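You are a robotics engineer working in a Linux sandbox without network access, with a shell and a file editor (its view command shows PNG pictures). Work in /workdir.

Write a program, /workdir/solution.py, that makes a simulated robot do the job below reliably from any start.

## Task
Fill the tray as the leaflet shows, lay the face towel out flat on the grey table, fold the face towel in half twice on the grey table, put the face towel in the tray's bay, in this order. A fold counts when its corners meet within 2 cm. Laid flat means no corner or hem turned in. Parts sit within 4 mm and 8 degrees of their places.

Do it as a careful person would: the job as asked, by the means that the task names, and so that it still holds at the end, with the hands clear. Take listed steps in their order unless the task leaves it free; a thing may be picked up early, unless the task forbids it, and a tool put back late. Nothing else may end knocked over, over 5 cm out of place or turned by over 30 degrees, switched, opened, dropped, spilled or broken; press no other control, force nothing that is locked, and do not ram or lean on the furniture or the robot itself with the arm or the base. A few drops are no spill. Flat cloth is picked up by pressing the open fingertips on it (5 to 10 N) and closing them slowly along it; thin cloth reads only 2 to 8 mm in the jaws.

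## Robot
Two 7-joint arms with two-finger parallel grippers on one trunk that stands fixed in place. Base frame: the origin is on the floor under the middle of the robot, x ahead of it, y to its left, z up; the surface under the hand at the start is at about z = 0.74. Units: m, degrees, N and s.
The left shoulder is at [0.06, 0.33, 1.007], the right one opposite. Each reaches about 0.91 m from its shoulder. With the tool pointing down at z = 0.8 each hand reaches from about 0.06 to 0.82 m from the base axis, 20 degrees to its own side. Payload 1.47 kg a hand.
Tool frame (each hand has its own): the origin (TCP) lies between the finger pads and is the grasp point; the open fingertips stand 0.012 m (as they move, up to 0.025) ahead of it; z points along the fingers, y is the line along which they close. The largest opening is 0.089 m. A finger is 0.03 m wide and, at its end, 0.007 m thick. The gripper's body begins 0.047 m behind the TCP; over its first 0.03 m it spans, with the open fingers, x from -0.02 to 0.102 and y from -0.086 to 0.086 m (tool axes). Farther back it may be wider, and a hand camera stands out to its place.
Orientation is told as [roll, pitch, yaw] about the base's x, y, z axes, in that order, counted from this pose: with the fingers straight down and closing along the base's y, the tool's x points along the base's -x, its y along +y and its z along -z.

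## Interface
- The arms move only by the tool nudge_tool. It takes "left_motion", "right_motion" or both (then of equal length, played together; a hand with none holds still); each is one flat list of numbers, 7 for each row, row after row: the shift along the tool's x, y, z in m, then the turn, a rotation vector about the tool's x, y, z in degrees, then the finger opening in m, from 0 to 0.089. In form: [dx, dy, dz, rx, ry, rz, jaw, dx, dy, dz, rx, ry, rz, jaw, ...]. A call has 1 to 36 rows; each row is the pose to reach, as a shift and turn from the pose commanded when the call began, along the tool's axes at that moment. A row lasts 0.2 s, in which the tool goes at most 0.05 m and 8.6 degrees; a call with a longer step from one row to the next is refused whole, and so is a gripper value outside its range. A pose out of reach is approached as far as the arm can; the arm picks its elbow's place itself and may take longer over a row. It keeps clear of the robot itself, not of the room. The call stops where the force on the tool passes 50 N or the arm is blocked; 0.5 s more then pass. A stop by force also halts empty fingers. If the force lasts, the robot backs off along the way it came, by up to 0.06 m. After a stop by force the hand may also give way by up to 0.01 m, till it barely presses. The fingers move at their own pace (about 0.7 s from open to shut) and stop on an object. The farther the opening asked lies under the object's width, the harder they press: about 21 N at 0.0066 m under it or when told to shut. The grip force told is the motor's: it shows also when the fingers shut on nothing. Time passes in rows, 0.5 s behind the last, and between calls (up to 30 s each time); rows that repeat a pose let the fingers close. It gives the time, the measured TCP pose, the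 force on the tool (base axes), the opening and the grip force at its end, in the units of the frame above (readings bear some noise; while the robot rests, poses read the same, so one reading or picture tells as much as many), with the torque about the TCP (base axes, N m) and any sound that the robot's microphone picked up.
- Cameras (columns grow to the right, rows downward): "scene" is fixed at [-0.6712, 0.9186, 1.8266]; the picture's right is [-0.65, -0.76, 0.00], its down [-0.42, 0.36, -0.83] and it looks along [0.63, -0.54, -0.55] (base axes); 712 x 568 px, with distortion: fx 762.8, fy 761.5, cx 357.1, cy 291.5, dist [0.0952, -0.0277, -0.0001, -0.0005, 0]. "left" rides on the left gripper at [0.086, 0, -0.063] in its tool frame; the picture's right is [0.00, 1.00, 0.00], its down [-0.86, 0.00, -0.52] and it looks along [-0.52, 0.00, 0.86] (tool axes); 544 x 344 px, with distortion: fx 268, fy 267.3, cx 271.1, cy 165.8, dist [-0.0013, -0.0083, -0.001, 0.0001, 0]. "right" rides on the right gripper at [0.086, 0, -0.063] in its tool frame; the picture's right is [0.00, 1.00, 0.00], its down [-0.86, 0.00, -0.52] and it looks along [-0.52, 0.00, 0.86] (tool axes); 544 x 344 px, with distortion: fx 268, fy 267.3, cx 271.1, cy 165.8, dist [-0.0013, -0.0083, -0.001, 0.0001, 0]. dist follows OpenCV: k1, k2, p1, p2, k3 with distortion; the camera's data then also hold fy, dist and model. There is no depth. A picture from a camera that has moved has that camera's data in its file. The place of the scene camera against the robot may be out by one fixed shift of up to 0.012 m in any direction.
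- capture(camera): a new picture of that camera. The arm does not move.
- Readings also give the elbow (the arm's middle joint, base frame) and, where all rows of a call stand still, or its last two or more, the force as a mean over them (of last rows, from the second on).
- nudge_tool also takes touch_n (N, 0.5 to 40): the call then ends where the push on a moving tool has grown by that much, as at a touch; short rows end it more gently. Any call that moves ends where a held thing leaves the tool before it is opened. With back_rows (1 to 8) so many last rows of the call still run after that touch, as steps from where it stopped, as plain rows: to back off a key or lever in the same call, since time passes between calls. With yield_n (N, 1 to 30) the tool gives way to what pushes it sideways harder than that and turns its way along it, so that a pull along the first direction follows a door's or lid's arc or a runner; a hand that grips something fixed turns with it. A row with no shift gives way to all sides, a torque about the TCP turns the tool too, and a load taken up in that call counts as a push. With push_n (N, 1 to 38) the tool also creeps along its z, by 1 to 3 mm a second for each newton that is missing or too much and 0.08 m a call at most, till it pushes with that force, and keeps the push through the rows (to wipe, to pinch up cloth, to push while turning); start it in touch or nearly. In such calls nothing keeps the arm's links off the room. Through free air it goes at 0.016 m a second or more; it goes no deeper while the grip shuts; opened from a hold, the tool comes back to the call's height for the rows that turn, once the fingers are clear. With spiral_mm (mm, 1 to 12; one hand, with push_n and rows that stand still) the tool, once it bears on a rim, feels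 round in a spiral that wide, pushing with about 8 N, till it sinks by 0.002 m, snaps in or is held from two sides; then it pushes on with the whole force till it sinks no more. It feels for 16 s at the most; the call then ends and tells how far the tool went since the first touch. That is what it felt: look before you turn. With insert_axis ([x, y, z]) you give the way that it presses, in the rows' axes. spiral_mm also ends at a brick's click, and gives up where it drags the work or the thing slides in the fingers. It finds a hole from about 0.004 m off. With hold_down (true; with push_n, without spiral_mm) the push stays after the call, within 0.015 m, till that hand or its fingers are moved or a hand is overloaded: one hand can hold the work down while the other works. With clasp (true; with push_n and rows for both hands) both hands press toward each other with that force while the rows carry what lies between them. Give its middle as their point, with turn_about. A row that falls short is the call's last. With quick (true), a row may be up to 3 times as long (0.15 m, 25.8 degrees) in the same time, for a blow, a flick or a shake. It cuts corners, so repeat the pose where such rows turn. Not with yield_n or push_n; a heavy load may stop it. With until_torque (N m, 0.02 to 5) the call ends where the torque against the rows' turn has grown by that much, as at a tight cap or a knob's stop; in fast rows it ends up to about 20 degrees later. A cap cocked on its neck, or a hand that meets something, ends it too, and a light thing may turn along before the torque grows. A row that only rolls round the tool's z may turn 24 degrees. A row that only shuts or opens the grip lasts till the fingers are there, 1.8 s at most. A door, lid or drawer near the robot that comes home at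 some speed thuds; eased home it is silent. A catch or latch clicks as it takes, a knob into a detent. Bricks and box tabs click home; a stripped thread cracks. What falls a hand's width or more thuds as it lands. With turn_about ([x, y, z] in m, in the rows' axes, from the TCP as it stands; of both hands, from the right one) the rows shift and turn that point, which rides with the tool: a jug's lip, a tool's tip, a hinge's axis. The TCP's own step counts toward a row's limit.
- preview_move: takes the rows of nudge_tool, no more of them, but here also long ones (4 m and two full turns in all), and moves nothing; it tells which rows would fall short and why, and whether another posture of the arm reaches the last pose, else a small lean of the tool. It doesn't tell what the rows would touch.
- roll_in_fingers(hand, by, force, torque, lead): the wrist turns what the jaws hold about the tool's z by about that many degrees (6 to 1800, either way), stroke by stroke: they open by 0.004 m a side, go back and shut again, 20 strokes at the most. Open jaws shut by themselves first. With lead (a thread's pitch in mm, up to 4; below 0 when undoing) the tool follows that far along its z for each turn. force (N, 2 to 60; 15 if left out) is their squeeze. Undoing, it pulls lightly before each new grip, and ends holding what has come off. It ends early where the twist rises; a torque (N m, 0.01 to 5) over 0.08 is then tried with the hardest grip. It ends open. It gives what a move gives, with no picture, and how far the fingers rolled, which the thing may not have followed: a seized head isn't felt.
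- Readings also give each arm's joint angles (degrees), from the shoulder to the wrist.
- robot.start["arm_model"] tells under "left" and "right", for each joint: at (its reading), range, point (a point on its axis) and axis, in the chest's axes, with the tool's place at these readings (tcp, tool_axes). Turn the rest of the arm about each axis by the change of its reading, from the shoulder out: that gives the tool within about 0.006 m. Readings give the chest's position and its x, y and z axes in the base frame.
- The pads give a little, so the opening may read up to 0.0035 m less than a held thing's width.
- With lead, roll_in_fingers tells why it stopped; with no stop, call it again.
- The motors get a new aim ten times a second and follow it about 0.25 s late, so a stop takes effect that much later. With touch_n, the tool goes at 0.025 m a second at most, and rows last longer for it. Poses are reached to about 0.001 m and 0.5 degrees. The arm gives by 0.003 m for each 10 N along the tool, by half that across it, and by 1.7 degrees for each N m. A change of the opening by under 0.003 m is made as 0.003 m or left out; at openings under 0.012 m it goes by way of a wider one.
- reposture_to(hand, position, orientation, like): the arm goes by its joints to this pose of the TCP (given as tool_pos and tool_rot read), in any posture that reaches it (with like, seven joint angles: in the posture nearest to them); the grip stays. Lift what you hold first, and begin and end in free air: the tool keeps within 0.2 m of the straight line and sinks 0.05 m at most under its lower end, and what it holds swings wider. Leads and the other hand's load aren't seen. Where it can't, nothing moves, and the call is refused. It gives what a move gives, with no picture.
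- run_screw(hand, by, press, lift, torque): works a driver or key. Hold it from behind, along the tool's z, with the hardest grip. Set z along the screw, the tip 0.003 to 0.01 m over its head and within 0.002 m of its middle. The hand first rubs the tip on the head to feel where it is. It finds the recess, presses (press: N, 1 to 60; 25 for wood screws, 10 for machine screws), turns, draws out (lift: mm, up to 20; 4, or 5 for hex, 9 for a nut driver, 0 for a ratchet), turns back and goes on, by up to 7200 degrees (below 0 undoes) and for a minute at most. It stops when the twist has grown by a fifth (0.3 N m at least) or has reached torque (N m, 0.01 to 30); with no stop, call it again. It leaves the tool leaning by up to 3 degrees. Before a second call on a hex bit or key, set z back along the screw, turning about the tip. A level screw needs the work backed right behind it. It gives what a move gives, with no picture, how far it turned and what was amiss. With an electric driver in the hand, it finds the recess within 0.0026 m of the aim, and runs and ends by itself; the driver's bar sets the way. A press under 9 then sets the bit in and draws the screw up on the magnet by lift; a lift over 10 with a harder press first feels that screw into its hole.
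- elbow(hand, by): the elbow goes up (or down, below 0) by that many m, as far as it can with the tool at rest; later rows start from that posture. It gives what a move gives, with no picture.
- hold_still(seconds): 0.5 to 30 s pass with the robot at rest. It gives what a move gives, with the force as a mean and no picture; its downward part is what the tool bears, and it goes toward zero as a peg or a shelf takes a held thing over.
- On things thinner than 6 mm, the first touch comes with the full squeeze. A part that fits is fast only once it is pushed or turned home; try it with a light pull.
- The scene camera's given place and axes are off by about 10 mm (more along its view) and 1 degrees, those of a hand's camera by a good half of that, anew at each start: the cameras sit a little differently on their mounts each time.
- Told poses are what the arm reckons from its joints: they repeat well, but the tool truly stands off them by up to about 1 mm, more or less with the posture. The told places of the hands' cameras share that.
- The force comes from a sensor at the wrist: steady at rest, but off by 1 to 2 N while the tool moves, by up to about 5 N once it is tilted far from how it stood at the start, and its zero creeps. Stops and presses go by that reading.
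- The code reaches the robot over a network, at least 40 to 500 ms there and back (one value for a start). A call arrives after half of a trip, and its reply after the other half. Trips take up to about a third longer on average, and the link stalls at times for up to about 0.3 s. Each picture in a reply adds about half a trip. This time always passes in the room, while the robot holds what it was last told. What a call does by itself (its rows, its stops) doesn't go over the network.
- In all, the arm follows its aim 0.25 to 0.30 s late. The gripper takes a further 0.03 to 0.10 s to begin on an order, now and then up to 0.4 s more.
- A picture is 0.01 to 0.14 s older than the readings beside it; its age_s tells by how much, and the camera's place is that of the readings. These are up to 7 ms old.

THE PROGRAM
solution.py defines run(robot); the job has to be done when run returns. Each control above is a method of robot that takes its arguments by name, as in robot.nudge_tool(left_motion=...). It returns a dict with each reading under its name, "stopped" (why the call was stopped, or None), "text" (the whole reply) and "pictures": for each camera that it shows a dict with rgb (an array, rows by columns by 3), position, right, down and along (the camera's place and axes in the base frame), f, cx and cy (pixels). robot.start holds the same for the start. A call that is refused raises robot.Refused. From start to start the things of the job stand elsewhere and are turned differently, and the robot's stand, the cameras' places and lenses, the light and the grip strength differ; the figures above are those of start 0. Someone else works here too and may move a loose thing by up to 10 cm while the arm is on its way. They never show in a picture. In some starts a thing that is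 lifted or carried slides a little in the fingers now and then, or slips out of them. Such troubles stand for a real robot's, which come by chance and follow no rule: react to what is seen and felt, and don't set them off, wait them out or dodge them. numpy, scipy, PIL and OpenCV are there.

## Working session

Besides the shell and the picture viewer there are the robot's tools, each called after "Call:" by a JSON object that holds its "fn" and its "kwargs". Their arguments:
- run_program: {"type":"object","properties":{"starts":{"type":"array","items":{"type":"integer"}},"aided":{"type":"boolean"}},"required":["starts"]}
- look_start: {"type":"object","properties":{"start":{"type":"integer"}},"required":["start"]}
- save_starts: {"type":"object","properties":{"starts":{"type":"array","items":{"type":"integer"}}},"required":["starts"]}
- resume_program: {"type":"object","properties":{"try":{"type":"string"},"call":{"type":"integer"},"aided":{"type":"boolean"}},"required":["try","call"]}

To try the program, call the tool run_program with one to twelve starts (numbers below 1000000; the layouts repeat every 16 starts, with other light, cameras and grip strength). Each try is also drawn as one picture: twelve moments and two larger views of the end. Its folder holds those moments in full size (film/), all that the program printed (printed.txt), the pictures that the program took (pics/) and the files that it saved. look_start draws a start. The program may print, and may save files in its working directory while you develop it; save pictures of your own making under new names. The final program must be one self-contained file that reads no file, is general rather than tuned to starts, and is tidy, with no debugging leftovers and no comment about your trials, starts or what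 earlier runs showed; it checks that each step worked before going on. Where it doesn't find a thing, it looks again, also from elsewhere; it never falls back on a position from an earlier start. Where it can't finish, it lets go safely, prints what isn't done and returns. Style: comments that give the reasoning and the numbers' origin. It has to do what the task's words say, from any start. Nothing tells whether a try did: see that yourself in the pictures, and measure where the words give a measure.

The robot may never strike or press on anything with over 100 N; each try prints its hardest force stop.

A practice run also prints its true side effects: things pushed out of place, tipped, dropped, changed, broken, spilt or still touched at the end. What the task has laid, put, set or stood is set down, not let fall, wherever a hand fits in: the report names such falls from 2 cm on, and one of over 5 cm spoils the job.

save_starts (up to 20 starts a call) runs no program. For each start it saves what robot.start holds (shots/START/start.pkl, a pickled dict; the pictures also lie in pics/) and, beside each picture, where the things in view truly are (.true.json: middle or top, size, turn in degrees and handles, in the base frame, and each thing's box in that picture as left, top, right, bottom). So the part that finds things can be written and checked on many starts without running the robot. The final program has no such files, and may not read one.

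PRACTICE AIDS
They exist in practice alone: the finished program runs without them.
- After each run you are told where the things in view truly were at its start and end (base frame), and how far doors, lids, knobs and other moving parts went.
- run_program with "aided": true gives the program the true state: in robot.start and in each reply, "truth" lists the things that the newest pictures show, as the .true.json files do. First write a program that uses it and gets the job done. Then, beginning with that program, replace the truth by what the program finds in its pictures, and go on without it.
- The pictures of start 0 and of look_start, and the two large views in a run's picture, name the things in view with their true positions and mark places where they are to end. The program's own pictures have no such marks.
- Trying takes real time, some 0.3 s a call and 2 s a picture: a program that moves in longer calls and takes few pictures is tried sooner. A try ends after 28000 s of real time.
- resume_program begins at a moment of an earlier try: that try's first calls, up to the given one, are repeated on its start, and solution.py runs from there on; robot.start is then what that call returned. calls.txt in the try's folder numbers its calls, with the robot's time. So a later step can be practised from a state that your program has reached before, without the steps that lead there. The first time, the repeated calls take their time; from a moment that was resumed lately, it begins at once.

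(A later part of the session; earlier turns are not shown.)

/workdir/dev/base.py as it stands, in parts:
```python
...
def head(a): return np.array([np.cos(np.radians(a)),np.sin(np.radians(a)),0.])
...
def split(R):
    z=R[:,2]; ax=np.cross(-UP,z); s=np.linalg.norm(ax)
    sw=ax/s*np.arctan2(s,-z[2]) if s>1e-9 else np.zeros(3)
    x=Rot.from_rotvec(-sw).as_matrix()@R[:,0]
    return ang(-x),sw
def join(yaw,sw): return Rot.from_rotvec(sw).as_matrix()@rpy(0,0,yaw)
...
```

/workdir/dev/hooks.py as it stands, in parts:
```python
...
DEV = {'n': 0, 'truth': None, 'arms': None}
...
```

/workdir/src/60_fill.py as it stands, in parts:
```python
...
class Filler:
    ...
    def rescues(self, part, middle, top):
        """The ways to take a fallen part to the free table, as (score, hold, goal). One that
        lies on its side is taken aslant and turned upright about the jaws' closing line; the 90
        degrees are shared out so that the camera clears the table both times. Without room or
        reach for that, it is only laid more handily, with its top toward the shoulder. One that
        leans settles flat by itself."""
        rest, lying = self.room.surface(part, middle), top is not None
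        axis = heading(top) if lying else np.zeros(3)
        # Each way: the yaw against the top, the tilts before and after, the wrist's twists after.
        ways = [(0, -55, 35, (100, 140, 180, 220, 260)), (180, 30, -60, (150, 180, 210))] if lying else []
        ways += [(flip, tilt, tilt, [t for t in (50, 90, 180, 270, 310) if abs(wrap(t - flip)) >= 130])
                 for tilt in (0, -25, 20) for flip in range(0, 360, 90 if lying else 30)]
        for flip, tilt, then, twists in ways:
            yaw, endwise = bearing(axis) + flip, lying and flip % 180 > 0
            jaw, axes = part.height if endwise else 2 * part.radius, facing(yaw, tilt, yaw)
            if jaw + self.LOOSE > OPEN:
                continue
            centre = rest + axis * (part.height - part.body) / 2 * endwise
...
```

Call:
{"fn": "run_program", "kwargs": {"starts": [1329,1346,1366,1383,1404,1428], "aided": true}}

```text
start 1329: the program ran to its end; ended at 167 s after 74 calls; force stops 0; side effects: none; picture: runs/057_start1329/film.png
truly, at the start (base frame, m): small soap dish middle [0.73, -0.233, 0.751], turned 152.0 degrees; bath foam bottle middle [0.642, -0.333, 0.782], turned -134.0 degrees; lip balm stick middle [0.431, -0.398, 0.771], turned -15.0 degrees; body oil bottle middle [0.346, -0.281, 0.776], turned -133.0 degrees; foot soak jar middle [0.454, -0.317, 0.766], turned -40.0 degrees; round guest soap middle [0.371, -0.397, 0.751], turned 55.0 degrees; face towel middle [0.505, 0.151, 0.761], its own corners [[0.489, 0.205, 0.743], [0.401, 0.146, 0.743], [0.629, 0.029, 0.753], [0.518, 0.242, 0.783]], 31% lying open; grey table top [0.62, 0.109, 0.74], turned 90.0 degrees; tray's bay top [0.411, -0.117, 0.746], turned 90.0 degrees; guest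 tray middle [0.445, -0.116, 0.751], turned -90.0 degrees; leaflet middle [0.806, 0.139, 0.873], turned -97.0 degrees
truly, at the end (base frame, m): small soap dish middle [0.424, -0.257, 0.768], turned -173.0 degrees; bath foam bottle middle [0.642, -0.333, 0.782], turned -134.0 degrees; lip balm stick middle [0.431, -0.398, 0.771], turned -15.0 degrees; body oil bottle middle [0.346, -0.281, 0.776], turned -133.0 degrees; foot soak jar middle [0.454, -0.317, 0.766], turned -40.0 degrees; round guest soap middle [0.371, -0.397, 0.751], turned 55.0 degrees; face towel middle [0.505, 0.151, 0.761], its own corners [[0.489, 0.205, 0.743], [0.401, 0.146, 0.743], [0.629, 0.029, 0.753], [0.518, 0.242, 0.783]], 31% lying open; grey table top [0.62, 0.109, 0.74], turned 90.0 degrees; tray's bay top [0.408, -0.128, 0.746], turned 97.0 degrees

start 1346: the program ran to its end; ended at 1038 s after 454 calls; force stops 0; side effects: none; picture: runs/057_start1346/film.png
truly, at the start (base frame, m): small soap dish middle [0.514, -0.401, 0.751], turned 129.0 degrees; bath foam bottle middle [0.452, -0.537, 0.782], turned -12.0 degrees; lip balm stick middle [0.512, -0.47, 0.771], turned 152.0 degrees; body oil bottle middle [0.387, -0.453, 0.776], turned 102.0 degrees; foot soak jar middle [0.742, -0.279, 0.766], turned -107.0 degrees; round guest soap middle [0.381, -0.379, 0.751], turned -74.0 degrees; face towel middle [0.498, 0.092, 0.761], its own corners [[0.476, 0.124, 0.743], [0.392, 0.055, 0.743], [0.601, -0.023, 0.743], [0.494, 0.173, 0.786]], 35% lying open; grey table top [0.67, 0.009, 0.74], turned 90.0 degrees; tray's bay top [0.461, -0.216, 0.746], turned 90.0 degrees; guest tray middle [0.495, -0.216, 0.751], turned -90.0 degrees; leaflet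 middle [0.803, 0.013, 0.873], turned -96.0 degrees
truly, at the end (base frame, m): small soap dish middle [0.634, -0.135, 0.757], turned -173.0 degrees; bath foam bottle middle [0.403, -0.211, 0.761], turned 1.0 degrees; lip balm stick middle [0.64, -0.203, 0.766], turned 16.0 degrees; body oil bottle middle [0.655, -0.247, 0.77], turned -39.0 degrees; foot soak jar middle [0.636, -0.311, 0.772], turned 82.0 degrees; round guest soap middle [0.635, -0.133, 0.771], turned -8.0 degrees; face towel middle [0.498, 0.092, 0.761], its own corners [[0.476, 0.124, 0.743], [0.392, 0.055, 0.743], [0.601, -0.023, 0.743], [0.494, 0.173, 0.786]], 35% lying open; grey table top [0.67, 0.009, 0.74], turned 90.0 degrees; tray's bay top [0.492, -0.219, 0.746], turned 91.0 degrees; guest tray middle [0.526, -0.219, 0.751], turned -89.0 degrees

start 1366: the program ran to its end; ended at 529 s after 289 calls; force stops 0; side effects: none; picture: runs/057_start1366/film.png
truly, at the start (base frame, m): small soap dish middle [0.75, -0.361, 0.751], turned -162.0 degrees; bath foam bottle middle [0.88, -0.253, 0.782], turned 1.0 degrees; lip balm stick middle [0.53, -0.309, 0.771], turned -5.0 degrees; body oil bottle middle [0.587, -0.323, 0.776], turned -175.0 degrees; foot soak jar middle [0.646, -0.356, 0.766], turned 121.0 degrees; round guest soap middle [0.709, -0.251, 0.751], turned 60.0 degrees; face towel middle [0.633, 0.264, 0.757], its own corners [[0.599, 0.331, 0.743], [0.51, 0.251, 0.743], [0.748, 0.189, 0.743], [0.751, 0.354, 0.745]], 41% lying open; grey table top [0.77, 0.159, 0.74], turned 90.0 degrees; tray's bay top [0.561, -0.066, 0.746], turned 90.0 degrees; guest tray middle [0.595, -0.066, 0.751], turned -90.0 degrees
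truly, at the end (base frame, m): small soap dish middle [0.701, 0.015, 0.757], turned 86.0 degrees; bath foam bottle middle [0.7, -0.037, 0.788], turned -177.0 degrees; lip balm stick middle [0.7, -0.077, 0.777], turned 39.0 degrees; body oil bottle middle [0.701, -0.114, 0.782], turned -168.0 degrees; foot soak jar middle [0.701, -0.159, 0.772], turned -20.0 degrees; round guest soap middle [0.701, 0.016, 0.771], turned -56.0 degrees; face towel middle [0.633, 0.264, 0.757], its own corners [[0.599, 0.331, 0.743], [0.51, 0.251, 0.743], [0.748, 0.189, 0.743], [0.751, 0.354, 0.745]], 41% lying open; grey table top [0.77, 0.159, 0.74], turned 90.0 degrees; tray's bay top [0.558, -0.066, 0.746], turned 90.0 degrees; guest tray middle [0.592, -0.067, 0.751], turned -90.0 degrees; leaflet middle [0.9, 0.139, 0.873], turned -89.0 degrees

start 1383: the program ran to its end; ended at 540 s after 292 calls; force stops 0; side effects: none; picture: runs/057_start1383/film.png
truly, at the start (base frame, m): small soap dish middle [0.424, -0.503, 0.751], turned -169.0 degrees; bath foam bottle middle [0.48, -0.323, 0.782], turned -130.0 degrees; lip balm stick middle [0.423, -0.39, 0.771], turned -169.0 degrees; body oil bottle middle [0.723, -0.313, 0.776], turned -108.0 degrees; foot soak jar middle [0.69, -0.395, 0.766], turned 2.0 degrees; round guest soap middle [0.596, -0.454, 0.751], turned 25.0 degrees; face towel middle [0.612, 0.215, 0.758], its own corners [[0.515, 0.24, 0.743], [0.516, 0.151, 0.743], [0.772, 0.202, 0.743], [0.574, 0.317, 0.748]], 38% lying open; grey table top [0.72, 0.059, 0.74], turned 90.0 degrees; tray's bay top [0.511, -0.166, 0.746], turned 90.0 degrees; guest tray middle [0.545, -0.166, 0.751], turned -90.0 degrees
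truly, at the end (base frame, m): small soap dish middle [0.654, -0.082, 0.757], turned 66.0 degrees; bath foam bottle middle [0.652, -0.136, 0.788], turned 38.0 degrees; lip balm stick middle [0.653, -0.175, 0.777], turned 53.0 degrees; body oil bottle middle [0.653, -0.212, 0.782], turned -80.0 degrees; foot soak jar middle [0.653, -0.258, 0.772], turned 16.0 degrees; round guest soap middle [0.653, -0.08, 0.771], turned 139.0 degrees; face towel middle [0.612, 0.215, 0.758], its own corners [[0.515, 0.24, 0.743], [0.516, 0.151, 0.743], [0.772, 0.202, 0.743], [0.574, 0.317, 0.748]], 38% lying open; grey table top [0.72, 0.059, 0.74], turned 90.0 degrees; tray's bay top [0.511, -0.166, 0.746], turned 90.0 degrees; guest tray middle [0.545, -0.166, 0.751], turned -90.0 degrees; leaflet middle [0.918, -0.001, 0.873], turned -81.0 degrees

start 1404: the program ran to its end; ended at 605 s after 299 calls; force stops 0; side effects: gt soap on the floor; picture: runs/057_start1404/film.png
truly, at the start (base frame, m): small soap dish middle [0.449, -0.489, 0.751], turned -14.0 degrees; bath foam bottle middle [0.477, -0.58, 0.782], turned 180.0 degrees; lip balm stick middle [0.389, -0.558, 0.771], turned 37.0 degrees; body oil bottle middle [0.37, -0.476, 0.776], turned 45.0 degrees; foot soak jar middle [0.682, -0.385, 0.766], turned -78.0 degrees; round guest soap middle [0.62, -0.423, 0.751], turned 89.0 degrees; face towel middle [0.507, 0.048, 0.759], its own corners [[0.474, 0.109, 0.743], [0.386, 0.036, 0.743], [0.632, -0.03, 0.743], [0.571, 0.157, 0.745]], 38% lying open; grey table top [0.62, -0.041, 0.74], turned 90.0 degrees; tray's bay top [0.411, -0.267, 0.746], turned 90.0 degrees; guest tray middle [0.445, -0.266, 0.751], turned -90.0 degrees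; leaflet middle [0.788, -0.074, 0.873], turned -81.0 degrees
truly, at the end (base frame, m): small soap dish middle [0.554, -0.183, 0.757], turned -112.0 degrees; bath foam bottle middle [0.553, -0.236, 0.788], turned -109.0 degrees; lip balm stick middle [0.553, -0.276, 0.777], turned -177.0 degrees; body oil bottle middle [0.554, -0.313, 0.782], turned 71.0 degrees; foot soak jar middle [0.554, -0.357, 0.772], turned 5.0 degrees; face towel middle [0.507, 0.048, 0.759], its own corners [[0.474, 0.109, 0.743], [0.386, 0.036, 0.743], [0.632, -0.03, 0.743], [0.571, 0.157, 0.745]], 38% lying open; grey table top [0.62, -0.041, 0.74], turned 90.0 degrees; tray's bay top [0.411, -0.266, 0.746], turned 90.0 degrees; guest tray middle [0.445, -0.266, 0.751], turned -90.0 degrees; leaflet middle [0.788, -0.074, 0.873], turned -81.0 degrees

start 1428: the program ran to its end; ended at 480 s after 263 calls; force stops 0; side effects: none; picture: runs/057_start1428/film.png
truly, at the start (base frame, m): small soap dish middle [0.347, -0.463, 0.751], turned -158.0 degrees; bath foam bottle middle [0.471, -0.324, 0.782], turned 50.0 degrees; lip balm stick middle [0.635, -0.459, 0.771], turned -105.0 degrees; body oil bottle middle [0.744, -0.301, 0.776], turned 115.0 degrees; foot soak jar middle [0.396, -0.385, 0.766], turned -176.0 degrees; round guest soap middle [0.582, -0.417, 0.751], turned 75.0 degrees; face towel middle [0.489, 0.144, 0.758], its own corners [[0.453, 0.208, 0.743], [0.371, 0.123, 0.743], [0.61, 0.029, 0.743], [0.518, 0.266, 0.745]], 43% lying open; grey table top [0.62, 0.059, 0.74], turned 90.0 degrees; tray's bay top [0.411, -0.167, 0.746], turned 90.0 degrees; guest tray middle [0.445, -0.166, 0.751], turned -90.0 degrees
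truly, at the end (base frame, m): small soap dish middle [0.552, -0.087, 0.757], turned 51.0 degrees; bath foam bottle middle [0.552, -0.141, 0.788], turned 44.0 degrees; lip balm stick middle [0.552, -0.18, 0.777], turned -77.0 degrees; body oil bottle middle [0.551, -0.219, 0.782], turned -150.0 degrees; foot soak jar middle [0.552, -0.264, 0.772], turned -60.0 degrees; round guest soap middle [0.551, -0.087, 0.771], turned 5.0 degrees; face towel middle [0.489, 0.144, 0.758], its own corners [[0.453, 0.208, 0.743], [0.371, 0.123, 0.743], [0.61, 0.029, 0.743], [0.518, 0.266, 0.745]], 43% lying open; grey table top [0.62, 0.059, 0.74], turned 90.0 degrees; tray's bay top [0.41, -0.17, 0.746], turned 89.0 degrees; guest tray middle [0.444, -0.17, 0.751], turned -91.0 degrees; leaflet middle [0.783, 0.049, 0.873], turned -94.0 degrees
```

```bash
cd /workdir; for s in 1346 1404; do echo "== $s"; grep -hE "DROPPED|RECOVERED|UNFINISHED|CHECK" runs/057_start$s/log.txt | cut -c1-120; done; f() { sed -n "/$2/,/UNFINISHED/p" runs/057_start$1/log.txt | cut -c1-220 | head -$3; echo; }; f 1329 "DROPPED soap dish" 20;  f 1346 "DROPPED body" 16; f 1404 "DROPPED soap [012]" 14
```

```text
== 1346
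[34 88s] DROPPED soap dish 1 ([0.018, -0.182, 0.011], 0)
[48 114s] RECOVERED soap dish 25 s
[58 131s] DROPPED soap 0 ([-0.013, -0.132, 0.02], 93)
[87 193s] RECOVERED soap 61 s
[97 211s] DROPPED foot soak jar 1 ([-0.045, -0.054, 0.025], 90)
[151 332s] RECOVERED foot soak jar 121 s
[161 348s] DROPPED lip balm 1 ([-0.042, -0.141, 0.031], 0)
[175 374s] RECOVERED lip balm 26 s
[188 401s] DROPPED body oil 2 ([0.115, -0.026, 0.035], 62)
[270 544s] UNFINISHED the body oil could not be set into its place
[281 566s] DROPPED bath foam 2 ([-0.123, 0.009, 0.021], 90)
[453 1034s] UNFINISHED the bath foam could not be set into its place
[454 1038s] CHECK False
== 1404
[41 88s] DROPPED soap dish 2 ([0.1, 0.083, 0.023], 14)
[72 154s] RECOVERED soap dish 67 s
[82 170s] DROPPED soap 0 ([-0.048, -0.134, 0.02], 93)
[109 236s] UNFINISHED the soap was not found
[120 258s] DROPPED foot soak jar 0 ([-0.025, -0.056, 0.025], 90)
[151 322s] RECOVERED foot soak jar 64 s
[161 338s] DROPPED lip balm 0 ([-0.022, -0.136, 0.031], 0)
[175 362s] RECOVERED lip balm 25 s
[185 377s] DROPPED body oil 1 ([-0.017, -0.166, 0.013], 90)
[216 443s] RECOVERED body oil 66 s
[226 459s] DROPPED bath foam 2 ([0.098, -0.153, 0.021], 82)
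[299 604s] RECOVERED bath foam 145 s
[299 604s] CHECK False
[31 67s] DROPPED soap dish 1 ([-0.005, -0.131, 0.025], 39)
[33 69s] plan soap dish 0.0028 0
[35 72s] seen soap dish [0.444, -0.249, 0.74] share 0.56 true-est [-3.2, 0.7, 13.8] tilt 39 yaw -168
[35 72s] rescue 0.002 ([0.451, -0.245, 0.742], [0.0, 0.0, -1.0], 0.056, [0.587, -0.437, 0.742], [0.0, 0.0, -1.0]) [([0.441, -0.248, 0.765], 39)]
[39 85s] grip failed True 0.0328
[46 93s] closely soap dish [0.412, -0.26, 0.762] False []
[50 102s] closely soap dish [0.29, -0.242, 0.762] False []
[56 117s] closely soap dish [0.422, -0.246, 0.762] False []
[64 139s] closely soap dish [0.422, -0.25, 0.762] False []
[65 143s] UNWIND right [137.7, -36.1, -118.9, 93.3, -20.3, 41.2, -23.5]
[67 149s]   unwound right [14.6, -19.4, -3.7, 122.5, -1.3, 76.7, 1.0]
[71 157s] closely soap dish [0.479, 0.026, 0.762] False []
[73 161s] UNFINISHED the soap dish was not found

[188 401s] DROPPED body oil 2 ([0.115, -0.026, 0.035], 62)
[190 406s] plan body oil 0.0015 0
[192 410s] seen body oil [0.613, -0.229, 0.758] share 0.00 true-est [-3.0, -15.2, -19.2] tilt 62 yaw 170
[196 416s] closely body oil [0.604, -0.267, 0.762] True [[0.612, -0.236, 0.762]]
[196 416s] plan body oil 0.0018 0
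[198 420s] seen body oil [0.615, -0.222, 0.758] share 0.00 true-est [-5.4, -21.8, -19.2] tilt 62 yaw -159
[202 426s] closely body oil [0.606, -0.266, 0.762] True [[0.604, -0.266, 0.762]]
[202 426s] plan body oil 0.0023 0
[204 430s] seen body oil [0.615, -0.221, 0.758] share 0.00 true-est [-5.4, -23.1, -19.2] tilt 62 yaw -149
[208 436s] closely body oil [0.605, -0.268, 0.762] True [[0.605, -0.265, 0.762]]
[208 436s] plan body oil 0.0016 0
[210 440s] seen body oil [0.616, -0.221, 0.758] share 0.00 true-est [-5.8, -22.5, -19.2] tilt 62 yaw -149
[214 447s] closely body oil [0.605, -0.267, 0.762] True [[0.605, -0.265, 0.762]]
[214 447s] plan body oil 0.0024 0
[216 451s] seen body oil [0.616, -0.221, 0.758] share 0.00 true-est [-5.5, -23.2, -19.2] tilt 62 yaw -149
[220 457s] closely body oil [0.605, -0.267, 0.762] True [[0.605, -0.267, 0.762]]

[82 170s] DROPPED soap 0 ([-0.048, -0.134, 0.02], 93)
[86 176s] closely soap [0.398, -0.4, 0.762] False [[0.396, -0.399, 0.762]]
[86 176s] lying soap 0.69 [0.392, -0.399, 0.76] 90
[86 176s] rescue 0.0053 ([0.392, -0.407, 0.752], [-0.0, -0.5, -0.87], 0.041, [0.656, -0.529, 0.751], [0.82, -0.27, -0.5]) [([0.397, -0.4, 0.76], 93)]
[91 192s] STOP stopped in row 14 (right hand): the held thing left the tool; the commanded pose is now the measured one
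[92 193s] TEXT heard: thud, thud [9.4, 14.0, -27.6, 134.5, -122.3, 8.2, 75.6]
[109 236s] UNFINISHED the soap was not found
```

```bash
cd /workdir; sed -n 86,94p runs/057_start1404/calls.txt | cut -c1-260; sed -n '/DROPPED foot/,/RECOVERED/p' runs/057_start1346/log.txt | grep -E "rescue|STOP|grip|TEXT" | cut -c1-200; grep -h -A1 "rescue" runs/05[567]_start*/log.txt | grep -E "rescue|STOP" | sed -E "s/\{'name.*//" | awk '{print}' | grep -B1 STOP | cut -c1-170; echo; grep -h rescue runs/05[567]_start*/log.txt | grep -cE -- "-0\.5\]"; grep -h rescue runs/05[567]_start*/log.txt | grep -cE -- "-0\.82\]"
```

```text
86 175.8 s capture
87 181.6 s nudge_tool
88 182.6 s nudge_tool
89 186.4 s nudge_tool
90 188.3 s nudge_tool
91 191.8 s nudge_tool
92 193.3 s nudge_tool
93 194.8 s nudge_tool
94 197.4 s nudge_tool
[101 216s] rescue 0.008 ([0.448, -0.279, 0.76], [-0.0, -0.82, -0.57], 0.038, [0.57, -0.416, 0.76], [-0.57, 0.1, -0.82]) [([0.45, -0.271, 0.765], 90)]
[119 262s] STOP stopped in row 8 (right hand): the held thing left the tool; the commanded pose is now the measured one
[125 270s] rescue 0.008 ([0.581, -0.399, 0.75], [0.08, 0.49, -0.87], 0.038, [0.703, -0.541, 0.76], [0.82, -0.27, -0.5]) [([0.582, -0.404, 0.759], 90)]
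[204 458s] rescue 0.008 [0.447, -0.279, 0.756] [-0.0, -0.5, -0.87] 0.038 [0.705, -0.54, 0.76] [0.82, -0.27, -0.5] 
[209 475s] STOP stopped in row 14 (right hand): the held thing left the tool; the commanded pose is now the measured one
[215 485s] rescue 0.003 [0.803, -0.588, 0.748] [0.33, -0.27, -0.91] 0.052 [0.576, -0.538, 0.748] [0.16, 0.39, -0.91] 
[220 499s] STOP stopped in row 15 (right hand): the held thing left the tool; the commanded pose is now the measured one
[226 509s] rescue 0.008 [0.681, -0.562, 0.75] [0.18, -0.47, -0.87] 0.038 [0.705, -0.54, 0.76] [0.82, -0.27, -0.5] 
[232 533s] STOP stopped in row 16 (right hand): the arm was blocked (forearm on something outside); the commanded pose is now the measured one
--
[311 691s] rescue -0.001 [0.602, -0.255, 0.776] [0.02, 0.42, -0.91] 0.026 [0.575, -0.418, 0.748] [-0.21, 0.36, -0.91] 
[316 704s] STOP stopped in row 4 (right hand): the held thing left the tool; the commanded pose is now the measured one
--
[38 84s] rescue -0.006 [0.545, -0.184, 0.774] [0.37, 0.21, -0.91] 0.056 [0.465, -0.466, 0.748] [-0.36, -0.22, -0.91] 
[43 94s] STOP stopped in row 2 (right hand): the held thing left the tool; the commanded pose is now the measured one
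--
[244 439s] rescue 0.008 [0.475, -0.207, 0.756] [-0.0, -0.5, -0.87] 0.03 [0.478, -0.466, 0.773] [0.82, -0.27, -0.5] 
[249 453s] STOP stopped in row 16 (right hand): the held thing left the tool; the commanded pose is now the measured one
--
[62 137s] rescue 0.0053 ([0.481, -0.358, 0.752], [-0.0, -0.5, -0.87], 0.041, [0.702, -0.545, 0.751], [0.58, -0.64, -0.5]) [([0.482, -0.349, 0.76], 93)]
[67 155s] STOP stopped in row 20 (right hand): the held thing left the tool; the commanded pose is now the measured one
--
[86 176s] rescue 0.0053 ([0.392, -0.407, 0.752], [-0.0, -0.5, -0.87], 0.041, [0.656, -0.529, 0.751], [0.82, -0.27, -0.5]) [([0.397, -0.4, 0.76], 93)]
[91 192s] STOP stopped in row 14 (right hand): the held thing left the tool; the commanded pose is now the measured one

25
53
```

```bash
cd /workdir; python3 - <<'E'
def sub(f,a,b):
    s=open(f).read(); assert s.count(a)==1,(f,a,s.count(a)); open(f,'w').write(s.replace(a,b))
F='src/60_fill.py'
sub(F,"ways = [(0, -55, 35, (100, 140, 180, 220, 260)), (180, 30, -60, (150, 180, 210))] if lying else []","ways = [(0, -55, 35, (100, 140, 180, 220, 260))] if lying else []")
E
cat > dev/final.py <<'E'
import glob,re
parts=[open('/workdir/dev/head.txt').read()]
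for f in sorted(glob.glob('/workdir/src/*.py')):
    parts.append('\n'.join(l for l in open(f).read().split('\n') if not l.rstrip().endswith('#DEV')).strip('\n'))
s=parts[0].strip('\n')+'\n\n'+'\n\n\n'.join(parts[1:])+'\n'
open('/workdir/tmp/final.py','w').write(s)
for n,l in enumerate(s.split('\n'),1):
    if len(l)>100: print('long',n,len(l),l.strip()[:60])
print(len(s.split('\n')),'lines')
E
cat > dev/head.txt <<'E'
"""Fills the guest tray as the leaflet shows, lays the face towel flat, folds it in half twice
and lays it in the tray's bay.

Everything is found with the two hand cameras, which are first calibrated on the tray. Each step
is checked in a new picture and done again if it does not hold.
"""
E
python3 dev/final.py; sh dev/build.sh full
```

```text
long 196 106 return float((np.linalg.norm(centres[:, None] - others, axis
long 315 102 normal *= np.sign(np.sum(normal * (self.project(points + 1e-
long 321 102 nudge = np.clip((after - before) / np.maximum(4 * peak - 2 *
long 510 104 wood = sum(np.nan_to_num(v.at(2 * v.shows("wood") + v.purple
long 579 102 light, strength = (view.at(view.masked(image), grid) for ima
long 582 103 breaks = np.maximum(breaks, np.sum(step > 0.15, 1) / np.maxi
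long 598 105 return np.vstack([leaflet_face(along, -by), leaflet_face(-1 
long 613 103 score = sum(np.nan_to_num(v.at(image, placed)) for v, image 
long 665 101 pitch, middle, wide = 0.002, view.on_plane(view.centre, TABL
long 697 102 return axis + 180 * (sum(np.nansum(v.at(v.white, one) - v.at
long 771 102 points = ndimage.gaussian_filter1d(grid[rim[:, 0, 1], rim[:,
long 775 107 self.outline = np.column_stack([np.interp(np.arange(0, run[-
long 782 107 self.weave.append(view.masked(fine / np.sqrt(cv2.GaussianBlu
long 807 105 for k in np.flatnonzero((bend > 30) & (bend == ndimage.maxim
long 817 107 max(near[2] - TABLE - LAYER - 0.002, 0) / 0.003, max(far[2] 
long 818 107 found.append(Vertex(near - inward * 0.012, inward, float(np.
long 867 101 sunk = u < BLOCK_U or any(np.hypot(u - POCKET_U, v - p.pocke
long 938 105 low = [start] + [drawn_in(hand, p) for p in self.arms.rows({
long 939 107 lifts = [next((h for h in np.arange(0.01, 0.125, 0.01) if cl
long 997 105 for x, distance, twist in ((-0.14, 0.3, 70), (0.2, 0.45, 0),
long 1050 103 and point[1] > self.tray.y + TABLE_ENDS[0] - 0.05 and not se
long 1056 104 and all(span(point - foot) > p.radius for p, foot in self.fe
long 1057 104 and (part is not DISH or np.all(np.abs(self.tray.local(point
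long 1060 101 """Seen aslant, a standing part and a fallen one look alike,
long 1073 101 places = ([foot] if share > 0.35 else []) + near   # leaning
long 1083 106 (0.2, -0.22, 0.4, 0), (-0.05, -0.25, 0.36, 60), (0.0, 0.0, 0
long 1143 103 return self.room.gap(*hand_balls(hold, *[raised(loose, h) fo
long 1146 101 """Scores a hold in metres of room, less a little for a twis
long 1150 102 return min(self.space(hold, but), self.ROOMY) - 2e-5 * abs(w
long 1165 108 for spot in self.room.tray.world(plan_grid((-0.04, -0.32), (
long 1178 115 ends = [self.best_hold(part, foot, tilt)[0] for foot in (sel
long 1242 103 ways += [(flip, tilt, tilt, [t for t in (50, 90, 180, 270, 3
long 1322 116 self.set_down(part, self.best_spare(hold.jaw, tilt, -up * pa
long 1350 106 doubtful = [p for p in doubtful if not self.is_seated(p, *fi
long 1387 109 self.arms.go({"left": first._replace(tip=first.tip + np.r_[n
long 1449 101 closing = [opened(here, jaw) for jaw in np.r_[np.linspace(he
long 1467 106 ways = {hand: [reaching(hand, tip, axes, 0.0) for tip, axes 
long 1479 115 ways[hand] = [at_least(here._replace(tip=here.tip + away * 0
long 1537 104 nip = Nip(vertex.point + vertex.inward * 0.028, inward, bear
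long 1554 102 yaw = nips[hand].yaw + f * wrap(90 - line) - f * wrap(2 * (n
long 1563 106 easy = {hand: [(v, *option) for v in vertices for option in 
long 1567 101 # Corners over a side apart are opposite ones: they leave th
long 1572 112 options.append((score, {"left": left, "right": right}, min(o
long 1581 106 if not all(twist_ok(hand, p, 30) for p in poses[hand]) or np
long 1605 105 return {hand: [(p - INWARD[hand] * width / 2, axes[hand]) fo
long 1610 111 if not (self.take(nips) and self.carry(ways) and self.carry(
long 1642 107 (v.corner + 2 * span(v.point - cloth.middle) - cost - 1e-3 *
long 1645 105 self.pluck(np.linspace(cloth.outline.mean(0), cloth.outline[
long 1765 103 ((lane, end, 0.03), tray.yaw + 180, 36), ((lane, end + 0.01,
long 1783 106 if floor and (np.abs(self.room.tray.local(corners)[:, :2] - 
long 1819 106 undone = "the tray is not filled" + ("" if stowed else ", th
long 1836 105 print(f"Not done: {undone}." if undone else "The tray is fil
1837 lines
```

Call:
{"fn": "run_program", "kwargs": {"starts": [1456,1473,1490,1507,1524,1541,1558,1575,1592,1609,1626,1644], "aided": true}}

```text
start 1456: the program ran to its end; ended at 576 s after 270 calls; force stops 0; side effects: none; picture: runs/058_start1456/film.png
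truly, at the start (base frame, m): small soap dish middle [0.271, -0.368, 0.751], turned 2.0 degrees; bath foam bottle middle [0.435, -0.279, 0.782], turned 3.0 degrees; lip balm stick middle [0.355, -0.342, 0.771], turned -43.0 degrees; body oil bottle middle [0.233, -0.275, 0.776], turned 54.0 degrees; foot soak jar middle [0.532, -0.431, 0.766], turned -95.0 degrees; round guest soap middle [0.541, -0.295, 0.751], turned -22.0 degrees; face towel middle [0.396, 0.225, 0.757], its own corners [[0.352, 0.264, 0.743], [0.299, 0.169, 0.743], [0.554, 0.208, 0.743], [0.37, 0.334, 0.751]], 40% lying open; grey table top [0.57, 0.109, 0.74], turned 90.0 degrees; tray's bay top [0.361, -0.117, 0.746], turned 90.0 degrees; guest tray middle [0.395, -0.117, 0.751], turned -90.0 degrees; leaflet middle [0.727, 0.175, 0.873], turned -86.0 degrees
truly, at the end (base frame, m): small soap dish middle [0.502, -0.033, 0.757], turned 46.0 degrees; bath foam bottle middle [0.503, -0.086, 0.788], turned 73.0 degrees; lip balm stick middle [0.502, -0.127, 0.777], turned -16.0 degrees; body oil bottle middle [0.503, -0.163, 0.782], turned 127.0 degrees; foot soak jar middle [0.504, -0.209, 0.772], turned -67.0 degrees; round guest soap middle [0.502, -0.032, 0.771], turned 8.0 degrees; face towel middle [0.356, -0.113, 0.759], its own corners [[0.425, -0.042, 0.754], [0.427, -0.046, 0.749], [0.43, -0.047, 0.769], [0.427, -0.037, 0.759]], 27% lying open; grey table top [0.57, 0.109, 0.74], turned 90.0 degrees; tray's bay top [0.361, -0.117, 0.746], turned 90.0 degrees
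The tray is filled and the folded towel is in its bay.

start 1473: the program ran to its end; ended at 465 s after 222 calls; force stops 0; side effects: none; picture: runs/058_start1473/film.png
truly, at the start (base frame, m): small soap dish middle [0.73, -0.233, 0.751], turned 152.0 degrees; bath foam bottle middle [0.642, -0.333, 0.782], turned -134.0 degrees; lip balm stick middle [0.431, -0.398, 0.771], turned -15.0 degrees; body oil bottle middle [0.346, -0.281, 0.776], turned -133.0 degrees; foot soak jar middle [0.454, -0.317, 0.766], turned -40.0 degrees; round guest soap middle [0.371, -0.397, 0.751], turned 55.0 degrees; face towel middle [0.505, 0.151, 0.761], its own corners [[0.489, 0.205, 0.743], [0.401, 0.146, 0.743], [0.629, 0.029, 0.753], [0.518, 0.242, 0.783]], 31% lying open; grey table top [0.62, 0.109, 0.74], turned 90.0 degrees; tray's bay top [0.411, -0.117, 0.746], turned 90.0 degrees; guest tray middle [0.445, -0.116, 0.751], turned -90.0 degrees; leaflet middle [0.806, 0.139, 0.873], turned -97.0 degrees
truly, at the end (base frame, m): small soap dish middle [0.553, -0.034, 0.757], turned 174.0 degrees; bath foam bottle middle [0.554, -0.089, 0.788], turned -59.0 degrees; lip balm stick middle [0.554, -0.127, 0.777], turned 17.0 degrees; body oil bottle middle [0.554, -0.164, 0.782], turned -54.0 degrees; foot soak jar middle [0.553, -0.21, 0.772], turned -28.0 degrees; round guest soap middle [0.553, -0.035, 0.771], turned 97.0 degrees; face towel middle [0.409, -0.114, 0.759], its own corners [[0.478, -0.048, 0.767], [0.48, -0.036, 0.762], [0.482, -0.047, 0.755], [0.48, -0.05, 0.749]], 26% lying open; tray's bay top [0.411, -0.117, 0.746], turned 90.0 degrees
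The tray is filled and the folded towel is in its bay.

start 1490: the program ran to its end; ended at 719 s after 339 calls; force stops 0; side effects: none; picture: runs/058_start1490/film.png
truly, at the start (base frame, m): small soap dish middle [0.514, -0.401, 0.751], turned 129.0 degrees; bath foam bottle middle [0.452, -0.537, 0.782], turned -12.0 degrees; lip balm stick middle [0.512, -0.47, 0.771], turned 152.0 degrees; body oil bottle middle [0.386, -0.454, 0.776], turned 102.0 degrees; foot soak jar middle [0.742, -0.279, 0.766], turned -107.0 degrees; round guest soap middle [0.381, -0.379, 0.751], turned -75.0 degrees; face towel middle [0.498, 0.092, 0.761], its own corners [[0.476, 0.124, 0.743], [0.392, 0.055, 0.743], [0.601, -0.023, 0.743], [0.495, 0.173, 0.786]], 35% lying open; grey table top [0.67, 0.008, 0.74], turned 90.0 degrees; tray's bay top [0.461, -0.217, 0.746], turned 90.0 degrees; guest tray middle [0.495, -0.217, 0.751], turned -90.0 degrees; leaflet middle [0.803, 0.013, 0.873], turned -96.0 degrees
truly, at the end (base frame, m): small soap dish middle [0.599, -0.138, 0.757], turned 174.0 degrees; bath foam bottle middle [0.6, -0.191, 0.788], turned 91.0 degrees; lip balm stick middle [0.599, -0.231, 0.777], turned 179.0 degrees; body oil bottle middle [0.598, -0.269, 0.782], turned -151.0 degrees; foot soak jar middle [0.597, -0.314, 0.772], turned -119.0 degrees; round guest soap middle [0.597, -0.139, 0.771], turned 11.0 degrees; face towel middle [0.451, -0.212, 0.758], its own corners [[0.523, -0.144, 0.754], [0.523, -0.146, 0.749], [0.525, -0.15, 0.767], [0.522, -0.14, 0.76]], 26% lying open; grey table top [0.67, 0.008, 0.74], turned 90.0 degrees; tray's bay top [0.456, -0.218, 0.746], turned 89.0 degrees; guest tray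 middle [0.49, -0.218, 0.751], turned -91.0 degrees
The tray is filled and the folded towel is in its bay.

start 1507: the program ran to its end; ended at 771 s after 338 calls; force stops 0; side effects: none; picture: runs/058_start1507/film.png
truly, at the start (base frame, m): small soap dish middle [0.587, -0.301, 0.751], turned -178.0 degrees; bath foam bottle middle [0.421, -0.366, 0.782], turned -103.0 degrees; lip balm stick middle [0.506, -0.355, 0.771], turned -40.0 degrees; body oil bottle middle [0.549, -0.449, 0.776], turned -22.0 degrees; foot soak jar middle [0.459, -0.302, 0.766], turned -82.0 degrees; round guest soap middle [0.642, -0.393, 0.751], turned 115.0 degrees; face towel middle [0.582, 0.253, 0.758], its own corners [[0.542, 0.292, 0.743], [0.472, 0.217, 0.743], [0.719, 0.157, 0.743], [0.587, 0.359, 0.747]], 43% lying open; grey table top [0.67, 0.109, 0.74], turned 90.0 degrees; tray's bay top [0.461, -0.116, 0.746], turned 90.0 degrees; guest tray middle [0.495, -0.116, 0.751], turned -90.0 degrees
truly, at the end (base frame, m): small soap dish middle [0.604, -0.032, 0.757], turned -153.0 degrees; bath foam bottle middle [0.603, -0.086, 0.788], turned -13.0 degrees; lip balm stick middle [0.603, -0.126, 0.777], turned -16.0 degrees; body oil bottle middle [0.603, -0.162, 0.782], turned 79.0 degrees; foot soak jar middle [0.604, -0.208, 0.772], turned -73.0 degrees; round guest soap middle [0.603, -0.032, 0.771], turned -124.0 degrees; face towel middle [0.455, -0.113, 0.759], its own corners [[0.53, -0.048, 0.749], [0.527, -0.046, 0.756], [0.521, -0.036, 0.757], [0.523, -0.043, 0.766]], 26% lying open; grey table top [0.67, 0.109, 0.74], turned 90.0 degrees; tray's bay top [0.461, -0.116, 0.746], turned 90.0 degrees
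The tray is filled and the folded towel is in its bay.

start 1524: the program ran to its end; ended at 866 s after 338 calls; force stops 0; side effects: none; picture: runs/058_start1524/film.png
truly, at the start (base frame, m): small soap dish middle [0.347, -0.463, 0.751], turned -158.0 degrees; bath foam bottle middle [0.471, -0.324, 0.782], turned 50.0 degrees; lip balm stick middle [0.635, -0.459, 0.771], turned -105.0 degrees; body oil bottle middle [0.744, -0.301, 0.776], turned 115.0 degrees; foot soak jar middle [0.396, -0.385, 0.766], turned -176.0 degrees; round guest soap middle [0.582, -0.417, 0.751], turned 75.0 degrees; face towel middle [0.489, 0.144, 0.758], its own corners [[0.453, 0.208, 0.743], [0.371, 0.123, 0.743], [0.61, 0.029, 0.743], [0.518, 0.266, 0.745]], 43% lying open; grey table top [0.62, 0.059, 0.74], turned 90.0 degrees; tray's bay top [0.411, -0.167, 0.746], turned 90.0 degrees; guest tray middle [0.445, -0.166, 0.751], turned -90.0 degrees
truly, at the end (base frame, m): small soap dish middle [0.552, -0.086, 0.757], turned -108.0 degrees; bath foam bottle middle [0.552, -0.139, 0.788], turned 130.0 degrees; lip balm stick middle [0.553, -0.179, 0.777], turned -75.0 degrees; body oil bottle middle [0.553, -0.216, 0.782], turned -154.0 degrees; foot soak jar middle [0.553, -0.261, 0.772], turned -159.0 degrees; round guest soap middle [0.553, -0.087, 0.771], turned 111.0 degrees; face towel middle [0.405, -0.162, 0.759], its own corners [[0.481, -0.099, 0.765], [0.474, -0.086, 0.761], [0.473, -0.091, 0.754], [0.476, -0.093, 0.749]], 27% lying open; tray's bay top [0.41, -0.168, 0.746], turned 90.0 degrees; guest tray middle [0.444, -0.168, 0.751], turned -90.0 degrees
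The tray is filled and the folded towel is in its bay.

start 1541: the program ran to its end; ended at 465 s after 219 calls; force stops 0; side effects: none; picture: runs/058_start1541/film.png
truly, at the start (base frame, m): small soap dish middle [0.572, -0.426, 0.751], turned 164.0 degrees; bath foam bottle middle [0.472, -0.332, 0.782], turned 48.0 degrees; lip balm stick middle [0.327, -0.393, 0.771], turned -20.0 degrees; body oil bottle middle [0.333, -0.324, 0.776], turned 46.0 degrees; foot soak jar middle [0.409, -0.408, 0.766], turned -118.0 degrees; round guest soap middle [0.687, -0.378, 0.751], turned -31.0 degrees; face towel middle [0.446, 0.145, 0.759], its own corners [[0.426, 0.199, 0.743], [0.335, 0.137, 0.743], [0.584, 0.068, 0.743], [0.45, 0.254, 0.752]], 40% lying open; grey table top [0.62, 0.059, 0.74], turned 90.0 degrees; tray's bay top [0.411, -0.167, 0.746], turned 90.0 degrees; guest tray middle [0.445, -0.166, 0.751], turned -90.0 degrees
truly, at the end (base frame, m): small soap dish middle [0.553, -0.082, 0.757], turned -159.0 degrees; bath foam bottle middle [0.553, -0.136, 0.788], turned 130.0 degrees; lip balm stick middle [0.553, -0.175, 0.777], turned 10.0 degrees; body oil bottle middle [0.552, -0.212, 0.782], turned 138.0 degrees; foot soak jar middle [0.552, -0.256, 0.772], turned -98.0 degrees; round guest soap middle [0.552, -0.081, 0.771], turned 0.0 degrees; face towel middle [0.407, -0.16, 0.758], its own corners [[0.479, -0.092, 0.755], [0.479, -0.088, 0.762], [0.479, -0.099, 0.776], [0.478, -0.093, 0.75]], 26% lying open; tray's bay top [0.411, -0.165, 0.746], turned 90.0 degrees; guest tray middle [0.445, -0.165, 0.751], turned -90.0 degrees
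The tray is filled and the folded towel is in its bay.

start 1558: the program ran to its end; ended at 683 s after 288 calls; force stops 0; side effects: none; picture: runs/058_start1558/film.png
truly, at the start (base frame, m): small soap dish middle [0.75, -0.361, 0.751], turned -162.0 degrees; bath foam bottle middle [0.88, -0.253, 0.782], turned 1.0 degrees; lip balm stick middle [0.53, -0.309, 0.771], turned -5.0 degrees; body oil bottle middle [0.587, -0.323, 0.776], turned -175.0 degrees; foot soak jar middle [0.646, -0.356, 0.766], turned 121.0 degrees; round guest soap middle [0.709, -0.251, 0.751], turned 60.0 degrees; face towel middle [0.633, 0.264, 0.757], its own corners [[0.599, 0.331, 0.743], [0.51, 0.251, 0.743], [0.748, 0.189, 0.743], [0.751, 0.354, 0.745]], 41% lying open; grey table top [0.77, 0.159, 0.74], turned 90.0 degrees; tray's bay top [0.561, -0.066, 0.746], turned 90.0 degrees; guest tray middle [0.595, -0.066, 0.751], turned -90.0 degrees; ball roller middle [0.57, -1.005, 0.758], turned -90.0 degrees
truly, at the end (base frame, m): small soap dish middle [0.703, 0.015, 0.757], turned -132.0 degrees; bath foam bottle middle [0.704, -0.039, 0.788], turned 89.0 degrees; lip balm stick middle [0.704, -0.077, 0.777], turned 13.0 degrees; body oil bottle middle [0.704, -0.113, 0.782], turned -87.0 degrees; foot soak jar middle [0.704, -0.16, 0.772], turned 138.0 degrees; round guest soap middle [0.704, 0.015, 0.771], turned 81.0 degrees; face towel middle [0.556, -0.061, 0.759], its own corners [[0.622, 0.011, 0.755], [0.624, 0.015, 0.762], [0.623, 0.005, 0.777], [0.626, 0.006, 0.75]], 27% lying open; grey table top [0.77, 0.159, 0.74], turned 90.0 degrees; tray's bay top [0.561, -0.067, 0.746], turned 90.0 degrees
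The tray is filled and the folded towel is in its bay.

start 1575: the program ran to its end; ended at 559 s after 269 calls; force stops 0; side effects: none; picture: runs/058_start1575/film.png
truly, at the start (base frame, m): small soap dish middle [0.424, -0.503, 0.751], turned -169.0 degrees; bath foam bottle middle [0.48, -0.323, 0.782], turned -130.0 degrees; lip balm stick middle [0.423, -0.39, 0.771], turned -169.0 degrees; body oil bottle middle [0.723, -0.313, 0.776], turned -108.0 degrees; foot soak jar middle [0.69, -0.395, 0.766], turned 2.0 degrees; round guest soap middle [0.596, -0.454, 0.751], turned 25.0 degrees; face towel middle [0.612, 0.215, 0.758], its own corners [[0.515, 0.24, 0.743], [0.516, 0.151, 0.743], [0.772, 0.202, 0.743], [0.574, 0.317, 0.748]], 38% lying open; grey table top [0.72, 0.059, 0.74], turned 90.0 degrees; tray's bay top [0.511, -0.166, 0.746], turned 90.0 degrees; guest tray middle [0.545, -0.166, 0.751], turned -90.0 degrees
truly, at the end (base frame, m): small soap dish middle [0.657, -0.082, 0.757], turned -120.0 degrees; bath foam bottle middle [0.655, -0.136, 0.788], turned 55.0 degrees; lip balm stick middle [0.656, -0.175, 0.777], turned -149.0 degrees; body oil bottle middle [0.656, -0.213, 0.782], turned -19.0 degrees; foot soak jar middle [0.656, -0.257, 0.772], turned 15.0 degrees; round guest soap middle [0.656, -0.082, 0.771], turned 60.0 degrees; face towel middle [0.508, -0.16, 0.759], its own corners [[0.581, -0.099, 0.756], [0.582, -0.084, 0.765], [0.584, -0.099, 0.775], [0.581, -0.099, 0.75]], 26% lying open; grey table top [0.72, 0.059, 0.74], turned 90.0 degrees; tray's bay top [0.513, -0.165, 0.746], turned 90.0 degrees
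The tray is filled and the folded towel is in its bay.

start 1592: the program ran to its end; ended at 453 s after 211 calls; force stops 0; side effects: none; picture: runs/058_start1592/film.png
truly, at the start (base frame, m): small soap dish middle [0.508, -0.367, 0.751], turned -76.0 degrees; bath foam bottle middle [0.632, -0.387, 0.782], turned 155.0 degrees; lip balm stick middle [0.434, -0.393, 0.771], turned -50.0 degrees; body oil bottle middle [0.822, -0.356, 0.776], turned 105.0 degrees; foot soak jar middle [0.596, -0.321, 0.766], turned 97.0 degrees; round guest soap middle [0.453, -0.487, 0.751], turned -165.0 degrees; face towel middle [0.535, 0.157, 0.762], its own corners [[0.508, 0.201, 0.743], [0.434, 0.127, 0.743], [0.673, 0.077, 0.743], [0.527, 0.235, 0.779]], 33% lying open; grey table top [0.72, 0.059, 0.74], turned 90.0 degrees; tray's bay top [0.511, -0.166, 0.746], turned 90.0 degrees; guest tray middle [0.545, -0.166, 0.751], turned -90.0 degrees
truly, at the end (base frame, m): small soap dish middle [0.655, -0.082, 0.757], turned -59.0 degrees; bath foam bottle middle [0.654, -0.136, 0.788], turned -121.0 degrees; lip balm stick middle [0.655, -0.175, 0.777], turned -27.0 degrees; body oil bottle middle [0.655, -0.213, 0.782], turned -163.0 degrees; foot soak jar middle [0.654, -0.258, 0.772], turned -178.0 degrees; round guest soap middle [0.656, -0.082, 0.771], turned -121.0 degrees; face towel middle [0.5, -0.165, 0.759], its own corners [[0.564, -0.092, 0.75], [0.558, -0.088, 0.769], [0.563, -0.086, 0.763], [0.562, -0.089, 0.757]], 25% lying open; grey table top [0.72, 0.059, 0.74], turned 90.0 degrees; tray's bay top [0.512, -0.165, 0.746], turned 90.0 degrees
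The tray is filled and the folded towel is in its bay.

start 1609: the program ran to its end; ended at 422 s after 222 calls; force stops 0; side effects: none; picture: runs/058_start1609/film.png
truly, at the start (base frame, m): small soap dish middle [0.433, -0.368, 0.751], turned -77.0 degrees; bath foam bottle middle [0.602, -0.513, 0.782], turned -50.0 degrees; lip balm stick middle [0.594, -0.439, 0.771], turned -164.0 degrees; body oil bottle middle [0.72, -0.326, 0.776], turned -107.0 degrees; foot soak jar middle [0.854, -0.282, 0.766], turned 84.0 degrees; round guest soap middle [0.81, -0.409, 0.751], turned -161.0 degrees; face towel middle [0.631, 0.222, 0.758], its own corners [[0.612, 0.272, 0.743], [0.517, 0.215, 0.743], [0.751, 0.135, 0.753], [0.672, 0.331, 0.747]], 38% lying open; grey table top [0.72, 0.059, 0.74], turned 90.0 degrees; tray's bay top [0.511, -0.166, 0.746], turned 90.0 degrees
truly, at the end (base frame, m): small soap dish middle [0.653, -0.084, 0.757], turned -49.0 degrees; bath foam bottle middle [0.654, -0.138, 0.788], turned 141.0 degrees; lip balm stick middle [0.654, -0.177, 0.777], turned -138.0 degrees; body oil bottle middle [0.653, -0.215, 0.782], turned -10.0 degrees; foot soak jar middle [0.654, -0.259, 0.772], turned 87.0 degrees; round guest soap middle [0.653, -0.086, 0.771], turned -131.0 degrees; face towel middle [0.508, -0.16, 0.759], its own corners [[0.583, -0.099, 0.774], [0.579, -0.093, 0.749], [0.577, -0.092, 0.755], [0.584, -0.089, 0.767]], 27% lying open; grey table top [0.72, 0.059, 0.74], turned 90.0 degrees; tray's bay top [0.511, -0.167, 0.746], turned 90.0 degrees
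The tray is filled and the folded towel is in its bay.

start 1626: the program ran to its end; ended at 818 s after 362 calls; force stops 0; side effects: none; picture: runs/058_start1626/film.png
truly, at the start (base frame, m): small soap dish middle [0.359, -0.419, 0.751], turned 118.0 degrees; bath foam bottle middle [0.69, -0.374, 0.782], turned -109.0 degrees; lip balm stick middle [0.522, -0.485, 0.771], turned -151.0 degrees; body oil bottle middle [0.319, -0.318, 0.776], turned 76.0 degrees; foot soak jar middle [0.669, -0.308, 0.766], turned 68.0 degrees; round guest soap middle [0.61, -0.394, 0.751], turned 16.0 degrees; face towel middle [0.495, 0.142, 0.759], its own corners [[0.488, 0.19, 0.743], [0.385, 0.145, 0.743], [0.615, 0.031, 0.743], [0.543, 0.236, 0.744]], 40% lying open; grey table top [0.62, 0.059, 0.74], turned 90.0 degrees; tray's bay top [0.411, -0.167, 0.746], turned 90.0 degrees; leaflet middle [0.786, 0.129, 0.873], turned -81.0 degrees; guest tray middle [0.445, -0.166, 0.751], turned -90.0 degrees
truly, at the end (base frame, m): small soap dish middle [0.554, -0.079, 0.757], turned 148.0 degrees; bath foam bottle middle [0.554, -0.135, 0.788], turned -22.0 degrees; lip balm stick middle [0.554, -0.173, 0.777], turned -113.0 degrees; body oil bottle middle [0.554, -0.21, 0.782], turned 171.0 degrees; foot soak jar middle [0.555, -0.254, 0.772], turned 93.0 degrees; round guest soap middle [0.554, -0.078, 0.771], turned 58.0 degrees; face towel middle [0.405, -0.165, 0.759], its own corners [[0.478, -0.099, 0.774], [0.477, -0.093, 0.749], [0.473, -0.095, 0.756], [0.467, -0.091, 0.763]], 25% lying open; grey table top [0.62, 0.059, 0.74], turned 90.0 degrees; tray's bay top [0.411, -0.164, 0.746], turned 90.0 degrees; guest tray middle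 [0.445, -0.164, 0.751], turned -90.0 degrees
The tray is filled and the folded towel is in its bay.

start 1644: the program ran to its end; ended at 391 s after 196 calls; force stops 0; side effects: none; picture: runs/058_start1644/film.png
truly, at the start (base frame, m): small soap dish middle [0.449, -0.489, 0.751], turned -14.0 degrees; bath foam bottle middle [0.477, -0.58, 0.782], turned 180.0 degrees; lip balm stick middle [0.389, -0.558, 0.771], turned 37.0 degrees; body oil bottle middle [0.37, -0.476, 0.776], turned 45.0 degrees; foot soak jar middle [0.682, -0.385, 0.766], turned -78.0 degrees; round guest soap middle [0.62, -0.423, 0.751], turned 89.0 degrees; face towel middle [0.507, 0.048, 0.759], its own corners [[0.474, 0.109, 0.743], [0.386, 0.036, 0.743], [0.632, -0.03, 0.743], [0.571, 0.157, 0.745]], 38% lying open; grey table top [0.62, -0.041, 0.74], turned 90.0 degrees; tray's bay top [0.411, -0.267, 0.746], turned 90.0 degrees; leaflet middle [0.788, -0.074, 0.873], turned -81.0 degrees; guest tray middle [0.445, -0.266, 0.751], turned -90.0 degrees
truly, at the end (base frame, m): small soap dish middle [0.554, -0.183, 0.757], turned 25.0 degrees; bath foam bottle middle [0.555, -0.237, 0.788], turned -71.0 degrees; lip balm stick middle [0.553, -0.275, 0.777], turned 78.0 degrees; body oil bottle middle [0.555, -0.313, 0.782], turned -18.0 degrees; foot soak jar middle [0.555, -0.358, 0.772], turned -76.0 degrees; round guest soap middle [0.555, -0.181, 0.771], turned 115.0 degrees; face towel middle [0.408, -0.264, 0.759], its own corners [[0.48, -0.194, 0.766], [0.48, -0.195, 0.759], [0.483, -0.202, 0.75], [0.477, -0.199, 0.773]], 25% lying open; tray's bay top [0.412, -0.267, 0.746], turned 90.0 degrees; guest tray middle [0.446, -0.267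, 0.751], turned -90.0 degrees
The tray is filled and the folded towel is in its bay.
```

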